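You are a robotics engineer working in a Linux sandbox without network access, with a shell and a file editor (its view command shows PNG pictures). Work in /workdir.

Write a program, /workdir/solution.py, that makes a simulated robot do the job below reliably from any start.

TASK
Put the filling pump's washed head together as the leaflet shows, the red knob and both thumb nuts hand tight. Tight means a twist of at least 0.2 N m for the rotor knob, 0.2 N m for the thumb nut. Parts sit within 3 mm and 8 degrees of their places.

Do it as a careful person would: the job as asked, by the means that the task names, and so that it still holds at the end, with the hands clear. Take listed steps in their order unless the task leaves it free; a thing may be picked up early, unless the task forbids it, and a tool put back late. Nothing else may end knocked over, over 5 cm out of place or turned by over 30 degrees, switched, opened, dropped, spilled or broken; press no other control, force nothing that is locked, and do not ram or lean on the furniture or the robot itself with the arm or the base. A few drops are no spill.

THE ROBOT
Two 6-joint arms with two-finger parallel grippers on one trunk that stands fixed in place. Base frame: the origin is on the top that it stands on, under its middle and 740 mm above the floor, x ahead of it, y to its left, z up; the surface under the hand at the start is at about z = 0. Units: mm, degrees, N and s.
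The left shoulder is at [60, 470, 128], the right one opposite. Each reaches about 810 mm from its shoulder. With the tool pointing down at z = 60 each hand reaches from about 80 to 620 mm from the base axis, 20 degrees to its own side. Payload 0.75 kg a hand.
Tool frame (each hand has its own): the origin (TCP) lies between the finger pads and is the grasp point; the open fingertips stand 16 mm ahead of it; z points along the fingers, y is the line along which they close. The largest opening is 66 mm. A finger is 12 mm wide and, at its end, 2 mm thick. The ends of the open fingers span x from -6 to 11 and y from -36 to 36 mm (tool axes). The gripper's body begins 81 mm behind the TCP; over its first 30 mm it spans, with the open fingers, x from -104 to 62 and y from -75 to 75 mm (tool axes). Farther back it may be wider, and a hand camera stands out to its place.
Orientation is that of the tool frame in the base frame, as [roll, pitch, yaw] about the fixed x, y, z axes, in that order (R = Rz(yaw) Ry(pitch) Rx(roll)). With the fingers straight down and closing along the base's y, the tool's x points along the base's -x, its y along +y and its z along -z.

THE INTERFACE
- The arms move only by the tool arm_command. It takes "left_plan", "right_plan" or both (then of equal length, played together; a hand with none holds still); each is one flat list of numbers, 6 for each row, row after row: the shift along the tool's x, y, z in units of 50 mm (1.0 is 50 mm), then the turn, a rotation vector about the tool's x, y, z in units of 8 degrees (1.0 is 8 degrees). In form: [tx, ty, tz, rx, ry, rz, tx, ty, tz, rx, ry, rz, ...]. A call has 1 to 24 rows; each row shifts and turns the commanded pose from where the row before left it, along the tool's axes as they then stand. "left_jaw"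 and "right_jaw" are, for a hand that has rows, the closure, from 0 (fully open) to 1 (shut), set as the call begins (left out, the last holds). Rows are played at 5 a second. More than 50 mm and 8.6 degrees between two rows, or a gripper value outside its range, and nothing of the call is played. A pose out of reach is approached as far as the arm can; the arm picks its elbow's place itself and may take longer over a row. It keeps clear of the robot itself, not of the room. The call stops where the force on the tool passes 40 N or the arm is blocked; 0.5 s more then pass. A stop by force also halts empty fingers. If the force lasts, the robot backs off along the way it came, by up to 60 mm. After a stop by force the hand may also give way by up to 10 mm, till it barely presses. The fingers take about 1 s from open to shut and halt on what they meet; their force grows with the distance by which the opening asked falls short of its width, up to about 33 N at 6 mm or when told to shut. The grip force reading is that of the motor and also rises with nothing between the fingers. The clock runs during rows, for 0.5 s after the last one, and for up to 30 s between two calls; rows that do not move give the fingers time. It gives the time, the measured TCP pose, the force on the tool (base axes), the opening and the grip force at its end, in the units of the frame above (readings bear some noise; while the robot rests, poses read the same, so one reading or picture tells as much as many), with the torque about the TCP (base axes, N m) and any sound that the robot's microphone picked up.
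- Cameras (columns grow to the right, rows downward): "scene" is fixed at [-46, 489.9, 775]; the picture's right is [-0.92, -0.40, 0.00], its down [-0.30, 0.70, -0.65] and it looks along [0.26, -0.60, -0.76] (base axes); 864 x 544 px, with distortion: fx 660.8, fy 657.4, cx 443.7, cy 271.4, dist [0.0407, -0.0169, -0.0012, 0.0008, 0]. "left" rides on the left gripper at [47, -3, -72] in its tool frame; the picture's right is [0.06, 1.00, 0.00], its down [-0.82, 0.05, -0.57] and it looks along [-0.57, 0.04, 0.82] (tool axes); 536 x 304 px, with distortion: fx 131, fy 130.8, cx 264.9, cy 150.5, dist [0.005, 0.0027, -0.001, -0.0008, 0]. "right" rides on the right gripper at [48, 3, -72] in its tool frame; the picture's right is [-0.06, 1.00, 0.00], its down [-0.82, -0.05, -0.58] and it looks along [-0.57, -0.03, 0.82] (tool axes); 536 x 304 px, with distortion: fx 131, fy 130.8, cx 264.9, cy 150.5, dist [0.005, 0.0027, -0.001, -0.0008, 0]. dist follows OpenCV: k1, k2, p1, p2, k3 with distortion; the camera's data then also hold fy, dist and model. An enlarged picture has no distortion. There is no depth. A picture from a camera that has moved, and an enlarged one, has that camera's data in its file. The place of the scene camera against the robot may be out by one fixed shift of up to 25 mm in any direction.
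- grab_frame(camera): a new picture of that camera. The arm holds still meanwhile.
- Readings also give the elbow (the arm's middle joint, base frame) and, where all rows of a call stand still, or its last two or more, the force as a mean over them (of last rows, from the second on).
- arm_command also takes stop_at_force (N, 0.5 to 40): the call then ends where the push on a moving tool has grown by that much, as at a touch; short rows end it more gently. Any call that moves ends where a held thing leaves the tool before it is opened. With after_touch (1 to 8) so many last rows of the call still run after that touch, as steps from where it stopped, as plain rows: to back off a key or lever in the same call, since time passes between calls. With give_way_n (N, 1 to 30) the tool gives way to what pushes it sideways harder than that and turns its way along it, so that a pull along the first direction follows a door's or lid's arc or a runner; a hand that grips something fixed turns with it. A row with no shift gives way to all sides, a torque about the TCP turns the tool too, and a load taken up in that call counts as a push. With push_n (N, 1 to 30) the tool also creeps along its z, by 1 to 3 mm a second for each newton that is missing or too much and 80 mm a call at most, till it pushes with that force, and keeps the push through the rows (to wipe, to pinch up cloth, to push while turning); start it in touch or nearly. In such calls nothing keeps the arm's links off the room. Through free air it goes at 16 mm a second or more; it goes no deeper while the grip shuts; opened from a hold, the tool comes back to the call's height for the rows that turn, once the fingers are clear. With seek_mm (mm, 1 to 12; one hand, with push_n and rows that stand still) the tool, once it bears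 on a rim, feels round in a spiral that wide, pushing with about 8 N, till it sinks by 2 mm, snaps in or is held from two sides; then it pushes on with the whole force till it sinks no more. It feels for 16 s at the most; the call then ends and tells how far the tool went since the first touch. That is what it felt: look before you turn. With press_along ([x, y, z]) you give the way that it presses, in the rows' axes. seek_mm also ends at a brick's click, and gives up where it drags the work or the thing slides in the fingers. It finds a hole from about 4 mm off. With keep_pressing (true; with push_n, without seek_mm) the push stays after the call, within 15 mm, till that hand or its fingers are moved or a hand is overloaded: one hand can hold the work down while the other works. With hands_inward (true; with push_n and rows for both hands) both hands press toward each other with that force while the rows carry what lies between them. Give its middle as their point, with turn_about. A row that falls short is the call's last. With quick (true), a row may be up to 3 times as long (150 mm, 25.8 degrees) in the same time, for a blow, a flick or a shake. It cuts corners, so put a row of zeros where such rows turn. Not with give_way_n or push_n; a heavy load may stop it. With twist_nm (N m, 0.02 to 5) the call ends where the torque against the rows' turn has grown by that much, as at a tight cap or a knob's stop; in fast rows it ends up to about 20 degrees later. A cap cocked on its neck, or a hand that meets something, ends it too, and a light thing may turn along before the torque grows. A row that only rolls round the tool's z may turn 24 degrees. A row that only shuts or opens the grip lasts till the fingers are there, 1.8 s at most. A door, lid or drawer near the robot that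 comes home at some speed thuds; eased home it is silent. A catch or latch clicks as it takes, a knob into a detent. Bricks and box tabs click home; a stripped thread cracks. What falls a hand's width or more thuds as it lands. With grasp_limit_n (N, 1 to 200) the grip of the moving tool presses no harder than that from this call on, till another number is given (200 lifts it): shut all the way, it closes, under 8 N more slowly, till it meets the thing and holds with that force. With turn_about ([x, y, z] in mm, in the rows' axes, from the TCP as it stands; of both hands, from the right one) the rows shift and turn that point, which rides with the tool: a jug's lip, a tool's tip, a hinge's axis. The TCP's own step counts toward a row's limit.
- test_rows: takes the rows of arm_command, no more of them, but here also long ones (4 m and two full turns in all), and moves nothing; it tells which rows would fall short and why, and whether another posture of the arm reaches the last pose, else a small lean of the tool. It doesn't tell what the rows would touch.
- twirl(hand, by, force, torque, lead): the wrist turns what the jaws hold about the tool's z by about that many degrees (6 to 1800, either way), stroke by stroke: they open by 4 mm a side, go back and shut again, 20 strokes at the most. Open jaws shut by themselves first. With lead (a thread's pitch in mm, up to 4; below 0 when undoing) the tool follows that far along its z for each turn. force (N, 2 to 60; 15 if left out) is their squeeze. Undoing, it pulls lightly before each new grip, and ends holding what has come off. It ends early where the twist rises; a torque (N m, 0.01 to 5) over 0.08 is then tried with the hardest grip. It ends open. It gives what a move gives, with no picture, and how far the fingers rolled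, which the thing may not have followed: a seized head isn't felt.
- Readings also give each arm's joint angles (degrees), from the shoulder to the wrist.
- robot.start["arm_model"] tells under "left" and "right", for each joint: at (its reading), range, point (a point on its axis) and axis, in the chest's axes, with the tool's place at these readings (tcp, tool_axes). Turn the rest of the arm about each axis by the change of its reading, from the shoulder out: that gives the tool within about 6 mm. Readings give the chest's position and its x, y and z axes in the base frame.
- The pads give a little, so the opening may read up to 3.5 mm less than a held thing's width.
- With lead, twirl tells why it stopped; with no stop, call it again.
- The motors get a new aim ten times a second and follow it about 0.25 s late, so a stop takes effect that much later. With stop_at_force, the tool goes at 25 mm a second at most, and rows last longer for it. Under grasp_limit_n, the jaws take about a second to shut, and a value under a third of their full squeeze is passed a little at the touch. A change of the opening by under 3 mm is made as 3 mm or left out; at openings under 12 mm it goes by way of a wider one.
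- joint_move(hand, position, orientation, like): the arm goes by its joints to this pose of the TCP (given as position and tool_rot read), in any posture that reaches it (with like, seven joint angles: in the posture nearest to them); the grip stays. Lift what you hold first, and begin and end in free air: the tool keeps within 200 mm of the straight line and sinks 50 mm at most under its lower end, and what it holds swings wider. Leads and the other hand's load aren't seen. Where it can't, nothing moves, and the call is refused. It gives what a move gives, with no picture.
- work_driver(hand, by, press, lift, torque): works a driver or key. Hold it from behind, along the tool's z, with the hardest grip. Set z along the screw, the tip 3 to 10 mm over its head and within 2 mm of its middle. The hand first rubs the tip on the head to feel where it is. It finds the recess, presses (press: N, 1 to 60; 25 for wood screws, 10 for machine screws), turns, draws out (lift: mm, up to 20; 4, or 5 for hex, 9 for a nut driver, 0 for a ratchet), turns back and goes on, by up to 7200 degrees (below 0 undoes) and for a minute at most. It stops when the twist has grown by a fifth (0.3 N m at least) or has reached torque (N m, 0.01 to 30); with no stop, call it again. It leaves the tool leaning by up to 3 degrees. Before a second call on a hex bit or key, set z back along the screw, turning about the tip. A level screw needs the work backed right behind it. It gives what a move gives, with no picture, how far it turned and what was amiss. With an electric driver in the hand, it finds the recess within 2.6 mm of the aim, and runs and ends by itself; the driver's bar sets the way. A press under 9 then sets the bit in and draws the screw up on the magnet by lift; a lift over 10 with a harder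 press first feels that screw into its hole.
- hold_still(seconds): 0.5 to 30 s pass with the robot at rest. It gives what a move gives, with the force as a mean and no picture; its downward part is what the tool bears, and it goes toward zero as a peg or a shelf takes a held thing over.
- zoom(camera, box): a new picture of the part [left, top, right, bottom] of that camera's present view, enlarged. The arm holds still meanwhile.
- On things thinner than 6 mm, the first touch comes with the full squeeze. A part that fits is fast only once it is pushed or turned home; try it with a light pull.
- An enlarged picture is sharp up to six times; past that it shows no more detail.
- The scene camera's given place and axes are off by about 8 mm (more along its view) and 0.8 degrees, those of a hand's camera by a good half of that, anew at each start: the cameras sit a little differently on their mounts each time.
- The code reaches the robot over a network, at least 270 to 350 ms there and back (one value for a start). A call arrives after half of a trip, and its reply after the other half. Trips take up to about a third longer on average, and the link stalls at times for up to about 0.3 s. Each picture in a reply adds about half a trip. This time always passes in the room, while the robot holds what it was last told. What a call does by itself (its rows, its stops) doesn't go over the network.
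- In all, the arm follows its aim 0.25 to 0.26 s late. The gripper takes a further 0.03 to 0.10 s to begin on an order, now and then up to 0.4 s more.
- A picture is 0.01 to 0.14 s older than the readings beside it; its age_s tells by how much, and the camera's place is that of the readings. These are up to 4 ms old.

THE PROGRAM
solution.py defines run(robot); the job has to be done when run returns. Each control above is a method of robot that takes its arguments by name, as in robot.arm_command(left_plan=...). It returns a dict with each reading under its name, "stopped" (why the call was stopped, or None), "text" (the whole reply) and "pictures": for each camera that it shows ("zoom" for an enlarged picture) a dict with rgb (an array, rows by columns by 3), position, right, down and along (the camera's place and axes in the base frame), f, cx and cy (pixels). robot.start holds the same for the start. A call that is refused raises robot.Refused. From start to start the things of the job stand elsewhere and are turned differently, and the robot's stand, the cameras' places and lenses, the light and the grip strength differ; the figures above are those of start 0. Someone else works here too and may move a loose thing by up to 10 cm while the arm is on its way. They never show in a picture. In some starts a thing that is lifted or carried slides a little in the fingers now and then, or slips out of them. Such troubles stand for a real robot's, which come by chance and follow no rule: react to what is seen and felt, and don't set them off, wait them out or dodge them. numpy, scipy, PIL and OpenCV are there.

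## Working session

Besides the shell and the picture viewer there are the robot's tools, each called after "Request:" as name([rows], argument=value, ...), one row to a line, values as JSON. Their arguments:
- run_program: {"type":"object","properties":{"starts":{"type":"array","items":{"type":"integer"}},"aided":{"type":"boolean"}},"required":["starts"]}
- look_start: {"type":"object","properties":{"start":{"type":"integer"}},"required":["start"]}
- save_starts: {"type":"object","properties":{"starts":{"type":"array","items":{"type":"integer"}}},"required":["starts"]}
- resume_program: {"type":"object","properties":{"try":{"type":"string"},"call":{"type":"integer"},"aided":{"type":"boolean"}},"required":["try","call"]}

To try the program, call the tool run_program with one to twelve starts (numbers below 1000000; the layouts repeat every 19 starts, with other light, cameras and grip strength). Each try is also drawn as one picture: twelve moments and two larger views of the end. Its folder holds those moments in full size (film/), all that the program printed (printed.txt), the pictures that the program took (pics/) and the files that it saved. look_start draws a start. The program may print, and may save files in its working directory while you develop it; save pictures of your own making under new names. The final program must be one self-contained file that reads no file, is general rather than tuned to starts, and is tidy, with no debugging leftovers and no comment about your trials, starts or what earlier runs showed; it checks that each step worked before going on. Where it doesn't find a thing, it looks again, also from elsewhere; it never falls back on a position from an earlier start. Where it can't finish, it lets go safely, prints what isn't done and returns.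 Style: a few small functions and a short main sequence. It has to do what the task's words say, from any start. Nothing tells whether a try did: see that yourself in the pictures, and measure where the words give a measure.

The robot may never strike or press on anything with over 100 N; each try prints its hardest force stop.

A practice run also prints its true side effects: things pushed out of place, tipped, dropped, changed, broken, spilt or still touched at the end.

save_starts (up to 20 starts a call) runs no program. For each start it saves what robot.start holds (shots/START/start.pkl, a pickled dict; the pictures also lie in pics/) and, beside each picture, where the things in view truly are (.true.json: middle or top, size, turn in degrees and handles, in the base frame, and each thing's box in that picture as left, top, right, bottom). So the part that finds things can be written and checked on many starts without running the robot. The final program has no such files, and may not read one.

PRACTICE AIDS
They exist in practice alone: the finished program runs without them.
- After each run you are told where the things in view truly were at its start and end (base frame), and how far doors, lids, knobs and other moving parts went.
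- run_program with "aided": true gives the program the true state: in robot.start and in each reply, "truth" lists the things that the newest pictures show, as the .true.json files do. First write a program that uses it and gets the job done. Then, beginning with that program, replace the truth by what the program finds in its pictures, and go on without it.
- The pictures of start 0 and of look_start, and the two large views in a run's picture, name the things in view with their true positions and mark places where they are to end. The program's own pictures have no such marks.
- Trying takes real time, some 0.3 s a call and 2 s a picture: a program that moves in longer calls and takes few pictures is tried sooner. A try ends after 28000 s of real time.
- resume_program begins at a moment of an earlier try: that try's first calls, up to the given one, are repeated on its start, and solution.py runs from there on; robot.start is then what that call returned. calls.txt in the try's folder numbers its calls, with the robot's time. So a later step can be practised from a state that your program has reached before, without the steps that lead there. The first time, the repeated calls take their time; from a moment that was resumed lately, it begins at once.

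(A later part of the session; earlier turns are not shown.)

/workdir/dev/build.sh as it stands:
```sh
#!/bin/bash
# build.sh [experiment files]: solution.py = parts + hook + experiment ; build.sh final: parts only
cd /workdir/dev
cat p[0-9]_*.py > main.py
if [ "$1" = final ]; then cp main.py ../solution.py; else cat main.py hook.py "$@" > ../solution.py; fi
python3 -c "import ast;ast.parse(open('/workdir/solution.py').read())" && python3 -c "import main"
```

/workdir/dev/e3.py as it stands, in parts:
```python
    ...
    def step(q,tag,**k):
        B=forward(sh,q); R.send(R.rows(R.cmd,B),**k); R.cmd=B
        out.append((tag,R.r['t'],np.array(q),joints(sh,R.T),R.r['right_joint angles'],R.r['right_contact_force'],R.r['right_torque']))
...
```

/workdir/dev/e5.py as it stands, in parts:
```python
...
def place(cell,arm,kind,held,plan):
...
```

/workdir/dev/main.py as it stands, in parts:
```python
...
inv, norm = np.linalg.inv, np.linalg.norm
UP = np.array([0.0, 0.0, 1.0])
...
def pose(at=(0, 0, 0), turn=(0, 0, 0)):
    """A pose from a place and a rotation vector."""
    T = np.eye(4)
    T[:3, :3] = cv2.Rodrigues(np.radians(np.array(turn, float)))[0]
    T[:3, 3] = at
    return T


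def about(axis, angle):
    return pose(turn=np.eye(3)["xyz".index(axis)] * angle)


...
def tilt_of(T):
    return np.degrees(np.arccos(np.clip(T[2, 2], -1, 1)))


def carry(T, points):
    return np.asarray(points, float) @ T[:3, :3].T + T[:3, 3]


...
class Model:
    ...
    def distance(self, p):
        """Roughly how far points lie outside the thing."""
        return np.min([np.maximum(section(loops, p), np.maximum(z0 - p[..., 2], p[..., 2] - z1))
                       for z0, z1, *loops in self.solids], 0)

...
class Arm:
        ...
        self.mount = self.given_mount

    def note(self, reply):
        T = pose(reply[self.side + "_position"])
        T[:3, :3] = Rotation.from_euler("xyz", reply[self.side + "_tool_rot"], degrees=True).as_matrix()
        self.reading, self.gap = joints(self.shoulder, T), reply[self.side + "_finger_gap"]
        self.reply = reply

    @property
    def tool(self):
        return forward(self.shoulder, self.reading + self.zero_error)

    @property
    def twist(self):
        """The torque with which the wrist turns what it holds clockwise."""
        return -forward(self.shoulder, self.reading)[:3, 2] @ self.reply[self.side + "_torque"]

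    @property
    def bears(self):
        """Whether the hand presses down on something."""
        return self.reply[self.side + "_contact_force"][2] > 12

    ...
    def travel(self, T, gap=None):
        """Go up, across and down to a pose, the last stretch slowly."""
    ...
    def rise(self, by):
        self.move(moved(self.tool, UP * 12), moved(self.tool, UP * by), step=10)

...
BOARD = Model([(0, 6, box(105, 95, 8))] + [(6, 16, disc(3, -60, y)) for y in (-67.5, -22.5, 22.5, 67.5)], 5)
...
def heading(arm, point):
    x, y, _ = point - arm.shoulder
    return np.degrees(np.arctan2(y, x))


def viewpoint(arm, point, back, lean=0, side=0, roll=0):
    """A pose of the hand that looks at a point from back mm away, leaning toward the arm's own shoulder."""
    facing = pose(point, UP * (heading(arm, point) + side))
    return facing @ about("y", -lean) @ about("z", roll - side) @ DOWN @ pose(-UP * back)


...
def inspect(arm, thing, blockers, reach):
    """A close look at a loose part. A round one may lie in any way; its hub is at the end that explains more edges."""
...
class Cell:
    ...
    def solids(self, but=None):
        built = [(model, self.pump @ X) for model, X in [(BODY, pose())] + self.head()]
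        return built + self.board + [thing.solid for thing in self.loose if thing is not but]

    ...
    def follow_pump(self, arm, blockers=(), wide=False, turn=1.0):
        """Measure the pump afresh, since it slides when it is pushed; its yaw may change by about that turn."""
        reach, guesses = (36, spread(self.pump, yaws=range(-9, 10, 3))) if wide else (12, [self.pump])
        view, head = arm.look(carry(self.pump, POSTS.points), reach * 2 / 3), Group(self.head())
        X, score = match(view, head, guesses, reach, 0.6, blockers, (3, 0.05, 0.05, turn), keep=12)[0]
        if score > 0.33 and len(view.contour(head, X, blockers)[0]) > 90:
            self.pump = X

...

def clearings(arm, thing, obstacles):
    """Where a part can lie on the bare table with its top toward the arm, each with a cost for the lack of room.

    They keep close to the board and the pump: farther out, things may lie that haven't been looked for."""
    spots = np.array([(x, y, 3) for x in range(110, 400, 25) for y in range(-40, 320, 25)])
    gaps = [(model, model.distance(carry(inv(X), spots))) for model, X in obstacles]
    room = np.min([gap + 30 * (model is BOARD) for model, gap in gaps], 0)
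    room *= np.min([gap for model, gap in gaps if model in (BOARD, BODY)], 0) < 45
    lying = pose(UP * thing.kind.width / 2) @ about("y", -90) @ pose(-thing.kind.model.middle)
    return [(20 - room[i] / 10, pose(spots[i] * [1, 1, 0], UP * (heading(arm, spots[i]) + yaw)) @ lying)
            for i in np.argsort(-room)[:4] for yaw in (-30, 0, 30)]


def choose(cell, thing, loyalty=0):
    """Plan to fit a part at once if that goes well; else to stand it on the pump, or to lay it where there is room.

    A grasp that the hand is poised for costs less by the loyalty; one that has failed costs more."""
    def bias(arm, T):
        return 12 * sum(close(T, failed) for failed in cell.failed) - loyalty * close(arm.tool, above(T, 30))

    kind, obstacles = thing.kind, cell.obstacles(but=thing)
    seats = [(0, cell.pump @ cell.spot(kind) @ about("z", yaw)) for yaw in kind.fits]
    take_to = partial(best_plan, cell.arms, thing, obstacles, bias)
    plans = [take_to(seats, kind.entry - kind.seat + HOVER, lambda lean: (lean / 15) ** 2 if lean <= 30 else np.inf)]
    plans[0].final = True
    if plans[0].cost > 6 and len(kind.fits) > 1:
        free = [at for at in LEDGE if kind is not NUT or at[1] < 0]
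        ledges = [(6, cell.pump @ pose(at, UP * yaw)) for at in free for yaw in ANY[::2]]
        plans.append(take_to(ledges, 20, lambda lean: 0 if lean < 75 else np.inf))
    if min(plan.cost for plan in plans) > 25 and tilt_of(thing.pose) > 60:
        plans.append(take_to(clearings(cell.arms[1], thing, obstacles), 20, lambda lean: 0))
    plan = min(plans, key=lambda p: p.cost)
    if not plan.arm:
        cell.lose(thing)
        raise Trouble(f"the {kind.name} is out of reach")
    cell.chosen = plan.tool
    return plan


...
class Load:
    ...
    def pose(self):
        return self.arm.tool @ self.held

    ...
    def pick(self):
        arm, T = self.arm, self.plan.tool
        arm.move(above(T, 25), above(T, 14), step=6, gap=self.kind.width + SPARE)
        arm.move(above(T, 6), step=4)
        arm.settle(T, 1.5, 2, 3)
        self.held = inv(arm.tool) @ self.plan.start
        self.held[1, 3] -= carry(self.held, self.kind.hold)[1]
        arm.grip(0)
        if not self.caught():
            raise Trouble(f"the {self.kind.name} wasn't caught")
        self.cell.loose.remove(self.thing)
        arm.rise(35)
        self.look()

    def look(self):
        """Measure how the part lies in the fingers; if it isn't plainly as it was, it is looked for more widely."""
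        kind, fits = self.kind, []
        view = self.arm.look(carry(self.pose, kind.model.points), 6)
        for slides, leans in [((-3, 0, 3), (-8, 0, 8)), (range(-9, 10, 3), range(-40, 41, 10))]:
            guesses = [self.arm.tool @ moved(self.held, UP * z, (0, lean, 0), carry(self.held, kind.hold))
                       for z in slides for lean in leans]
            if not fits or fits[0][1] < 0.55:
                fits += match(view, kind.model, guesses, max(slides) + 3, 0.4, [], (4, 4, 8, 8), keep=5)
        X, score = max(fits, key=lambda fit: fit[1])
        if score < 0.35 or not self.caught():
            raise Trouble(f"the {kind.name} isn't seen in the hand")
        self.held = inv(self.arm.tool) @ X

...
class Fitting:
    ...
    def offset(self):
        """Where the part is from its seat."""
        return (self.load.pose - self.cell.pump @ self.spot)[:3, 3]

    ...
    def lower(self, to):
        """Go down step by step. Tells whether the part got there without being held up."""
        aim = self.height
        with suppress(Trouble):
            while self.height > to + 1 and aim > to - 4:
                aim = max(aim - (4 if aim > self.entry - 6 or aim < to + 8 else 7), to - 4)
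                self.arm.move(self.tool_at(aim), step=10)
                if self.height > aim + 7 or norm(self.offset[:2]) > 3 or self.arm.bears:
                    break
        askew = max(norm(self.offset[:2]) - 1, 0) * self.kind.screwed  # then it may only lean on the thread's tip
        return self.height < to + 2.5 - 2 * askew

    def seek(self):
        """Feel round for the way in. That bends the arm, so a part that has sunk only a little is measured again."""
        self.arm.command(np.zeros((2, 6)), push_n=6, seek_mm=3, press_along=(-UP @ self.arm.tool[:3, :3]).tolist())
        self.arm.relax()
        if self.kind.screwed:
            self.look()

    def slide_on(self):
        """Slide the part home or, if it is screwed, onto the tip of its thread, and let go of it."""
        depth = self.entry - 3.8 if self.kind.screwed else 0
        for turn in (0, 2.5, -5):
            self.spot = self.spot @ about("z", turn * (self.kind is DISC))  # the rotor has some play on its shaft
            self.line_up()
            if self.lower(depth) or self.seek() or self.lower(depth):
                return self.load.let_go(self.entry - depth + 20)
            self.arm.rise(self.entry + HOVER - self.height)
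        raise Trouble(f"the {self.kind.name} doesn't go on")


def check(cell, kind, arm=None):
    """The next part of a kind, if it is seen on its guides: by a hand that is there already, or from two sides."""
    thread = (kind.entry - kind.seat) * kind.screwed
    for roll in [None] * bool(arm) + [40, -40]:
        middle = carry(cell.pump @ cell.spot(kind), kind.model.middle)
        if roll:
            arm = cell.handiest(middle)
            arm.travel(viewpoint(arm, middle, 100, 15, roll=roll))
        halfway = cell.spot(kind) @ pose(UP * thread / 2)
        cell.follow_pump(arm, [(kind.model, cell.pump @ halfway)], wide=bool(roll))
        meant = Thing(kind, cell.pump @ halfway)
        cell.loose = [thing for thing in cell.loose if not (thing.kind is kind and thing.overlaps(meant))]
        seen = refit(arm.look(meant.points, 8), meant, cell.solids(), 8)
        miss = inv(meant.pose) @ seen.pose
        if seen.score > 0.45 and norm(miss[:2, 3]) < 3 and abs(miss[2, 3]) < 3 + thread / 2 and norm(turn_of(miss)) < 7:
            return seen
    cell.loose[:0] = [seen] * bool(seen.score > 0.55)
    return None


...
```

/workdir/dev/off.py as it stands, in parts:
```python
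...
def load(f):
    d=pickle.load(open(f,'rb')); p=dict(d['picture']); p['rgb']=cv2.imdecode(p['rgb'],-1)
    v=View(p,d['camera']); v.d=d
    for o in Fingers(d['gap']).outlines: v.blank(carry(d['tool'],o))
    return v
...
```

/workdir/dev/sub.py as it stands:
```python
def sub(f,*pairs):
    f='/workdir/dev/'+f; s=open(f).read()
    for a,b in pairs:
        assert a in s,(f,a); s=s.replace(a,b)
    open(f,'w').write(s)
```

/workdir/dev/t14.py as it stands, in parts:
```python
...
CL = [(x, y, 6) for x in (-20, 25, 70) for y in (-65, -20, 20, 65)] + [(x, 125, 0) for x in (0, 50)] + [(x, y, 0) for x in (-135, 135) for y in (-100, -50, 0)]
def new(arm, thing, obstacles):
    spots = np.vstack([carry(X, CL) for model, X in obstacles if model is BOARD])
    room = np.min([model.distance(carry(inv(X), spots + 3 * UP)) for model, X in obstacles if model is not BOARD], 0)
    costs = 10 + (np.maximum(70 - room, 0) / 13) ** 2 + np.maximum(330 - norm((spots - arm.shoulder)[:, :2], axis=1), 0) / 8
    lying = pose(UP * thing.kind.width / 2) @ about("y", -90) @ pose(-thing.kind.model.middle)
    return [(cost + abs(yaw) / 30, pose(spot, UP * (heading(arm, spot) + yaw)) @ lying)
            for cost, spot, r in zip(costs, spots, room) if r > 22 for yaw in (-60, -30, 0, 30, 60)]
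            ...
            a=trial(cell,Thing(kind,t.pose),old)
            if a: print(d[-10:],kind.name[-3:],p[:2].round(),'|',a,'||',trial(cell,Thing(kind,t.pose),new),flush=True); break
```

```bash
cd /workdir/dev; cat > /tmp/ed.py <<'EOF'
import sys; sys.path.insert(0,'/workdir/dev')
from sub import sub
s=open('/workdir/dev/p8_work.py').read()
a=s.index('def clearings'); b=s.index('def choose')
sub('p8_work.py',(s[a:b],'''CLEARINGS = ([(x, y, 6) for x in (-20, 25, 70) for y in (-65, -20, 20, 65)]  # on and beside the board, in its frame
             + [(x, y, 0) for x, y in ((0, 125), (50, 125), (-135, -100), (-135, -50), (-135, 0), (135, -100))])


def clearings(arm, thing, obstacles):
    """Where a part can lie with its top toward the arm, each with a cost for the lack of room there."""
    spots = [spot for model, X in obstacles if model is BOARD for spot in carry(X, CLEARINGS)]
    lying, places = pose(UP * thing.kind.width / 2) @ about("y", -90) @ pose(-thing.kind.model.middle), []
    for spot in spots:
        room = min(model.distance(carry(inv(X), spot + 3 * UP)) for model, X in obstacles if model is not BOARD)
        cost = 10 + (max(70 - room, 0) / 13) ** 2 + max(330 - norm((spot - arm.shoulder)[:2]), 0) / 8
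        places += [(cost + abs(yaw) / 30, pose(spot, UP * (heading(arm, spot) + yaw)) @ lying)
                   for yaw in (-60, -30, 0, 30, 60) if room > 22]
    return places


'''),
('''    def look(self):
        """Measure the held part and the pump from one place."""''','''    @property
    def upright(self):
        return tilt_of(self.load.pose) < 12

    def look(self):
        """Measure the held part and the pump from one place."""'''),
('''        """Go down step by step. Tells whether the part got there without being held up."""
        aim = self.height
        with suppress(Trouble):
            while self.height > to + 1 and aim > to - 4:''','''        """Go down step by step. Tells whether the part got there without being held up or tipped."""
        aim = self.height
        with suppress(Trouble):
            while self.upright and self.height > to + 1 and aim > to - 4:'''),
('''        askew = max(norm(self.offset[:2]) - 1, 0) * self.kind.screwed  # then it may only lean on the thread's tip
        return self.height < to + 2.5 - 2 * askew
''','''        if self.kind.screwed:  # it sinks so little that a slide in the fingers would pass for that
            self.look()
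        askew = max(norm(self.offset[:2]) - 1, 0) * self.kind.screwed  # then it may only lean on the thread's tip
        return self.upright and self.height < to + 2.5 - 2 * askew
'''),
('''            if self.lower(depth) or self.seek() or self.lower(depth):''',
 '''            if self.lower(depth) or self.upright and (self.seek() or self.lower(depth)):'''),
('''    cell.loose[:0] = [seen] * bool(seen.score > 0.55)
''','''    if kind.screwed:  # it may hang on the thread's tip
        seen = inspect(arm, meant, cell.solids(), 8)
    cell.loose[:0] = [seen] * bool(seen.score > 0.55)
'''),
('''    arm.rise(35)
    if tight < 2:''','''    arm.rise(35)
    arm.travel(viewpoint(arm, thing.middle, 100, 15, roll=40))
    cell.follow_pump(arm, [thing.solid], wide=True)  # it may have turned along
    if tight < 2:'''))
sub('p7_cell.py',('yaws=range(-9, 10, 3))) if wide','yaws=range(-15, 16, 3))) if wide'))
EOF
python3 /tmp/ed.py && ./build.sh && awk 'length>120' main.py; sed -i 's/^def new(arm, thing, obstacles):/NEW=main.clearings\ndef new0(arm, thing, obstacles):/; s/trial(cell,Thing(kind,t.pose),new)/trial(cell,Thing(kind,t.pose),NEW)/' t14.py; (timeout 500 python3 t14.py 0 > /tmp/o0.txt 2>&1 &) ; timeout 500 python3 t14.py 1 > /tmp/o1.txt 2>&1; sleep 20; cat /tmp/o0.txt /tmp/o1.txt | sed -E 's/\|[^|]*\|\|/||/' | cut -c1-150
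```

```text
28_start56 nut [251. 237.] || l130:32[288 187  19] l70:19[220  65  62] near 81 2s
28_start60 ler [341.  92.] || l90:10[298 223  15] l60:12[289   0  63] near 56 2s
28_start60 nut [240. 228.] || l140:17[289 179  19] l60:15[174   8  63] near 50 2s
28_start62 nut [202. 176.] || l140:17[300 144  19] l40:14[166   3  63] near 60 2s
28_start64 nut [280. 242.] || l140:17[295 149  19] l40:13[161   6  63] near 60 2s
28_start67 nut [312.  89.] || l130:32[299 227  19] l70:21[ 216 -104   63] near 106 2s
28_start69 nut [227. 147.] || l140:17[296 173  19] l60:21[165  -3  63] near 9 2s
37_start71 nut [290. 107.] || l140:27[302 230  19] l60:22[166  -4  63] near 33 2s
37_start73 ler [344. 118.] || l100:19[301 223  15] l60:12[286 -98  62] near 56 2s
37_start73 nut [282. 166.] || l140:17[291 178  19] l40:13[168   7  62] near 20 1s
37_start75 nut [238. 147.] || l130:31[290 142  19] l70:19[221  65  62] near 159 2s
37_start77 nut [281. 261.] || l140:18[256 201  19] l60:17[221 104  62] near 120 2s
37_start79 ler [343. 103.] || l100:13[300 222  15] l60:12[287  -1  63] near 56 2s
37_start79 nut [242. 242.] || l140:17[291 177  19] l60:15[173   7  63] near 50 2s
37_start81 nut [275. 135.] || l140:17[302 144  19] l40:14[169   2  63] near 60 2s
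28_start57 nut [243. 240.] || l140:17[301 230  19] l60:15[171   3  63] near 3 2s
28_start61 nut [275. 168.] || l130:31[250 181  19] l70:22[163   5  63] near 86 2s
28_start63 nut [216. 238.] || l140:17[301 151  19] l60:21[167  54  63] near 104 2s
28_start66 ler [294. 115.] || l100:20[203 222  15] l50:11[227  19  63] near 94 2s
28_start66 nut [165. 219.] || l140:28[159 181  19] l60:22[113  18  63] near 147 2s
28_start68 ler [343.  89.] || l90:13[299 227  15] l60:12[280   8  63] near 55 2s
28_start68 nut [231. 204.] || l140:17[254 189  19] l40:14[166   7  63] near 51 2s
28_start70 nut [205. 218.] || l140:17[253  97  19] l50:19[257   4  63] near 122 2s
37_start72 ler [105.  77.] || l90:13[258  91  15] l60:12[240   3  62] near 179 2s
37_start72 nut [216. 103.] || l140:17[302 142  19] l50:12[240   4  63] near 61 2s
37_start74 nut [334. 232.] || l140:17[394 219  19] l40:12[422 -12  63] near 4 2s
37_start76 nut [278. 181.] || l140:17[300 231  19] l60:15[169   3  63] near 3 2s
37_start78 nut [204. 241.] || l140:17[259 103  19] r40:13[ 173 -116   62] near 130 2s
37_start80 nut [236. 238.] || l140:17[298 146  19] l40:14[164   5  63] near 60 2s
37_start82 nut [212. 197.] || l140:17[304 152  19] l60:21[169  53  62] near 102 2s
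```

```bash
cd /workdir; tail -5 solution.py | cut -c1-100
```

```text
    if k.get('step', 45) <= 6 and norm((s.tool - poses[-1])[:3, 3]) > 7: log('    BIGMISS', s.side, 
    if k.get('step', 45) <= 6 and _S.get('joints'):
        g = joints(s.shoulder, poses[-1]) - s.zero_error
        with np.printoptions(precision=2): log('       miss', s.reading - g, 'lead', s.aim - s.readi
_wrapf(Arm, 'move', None, _mv)
```

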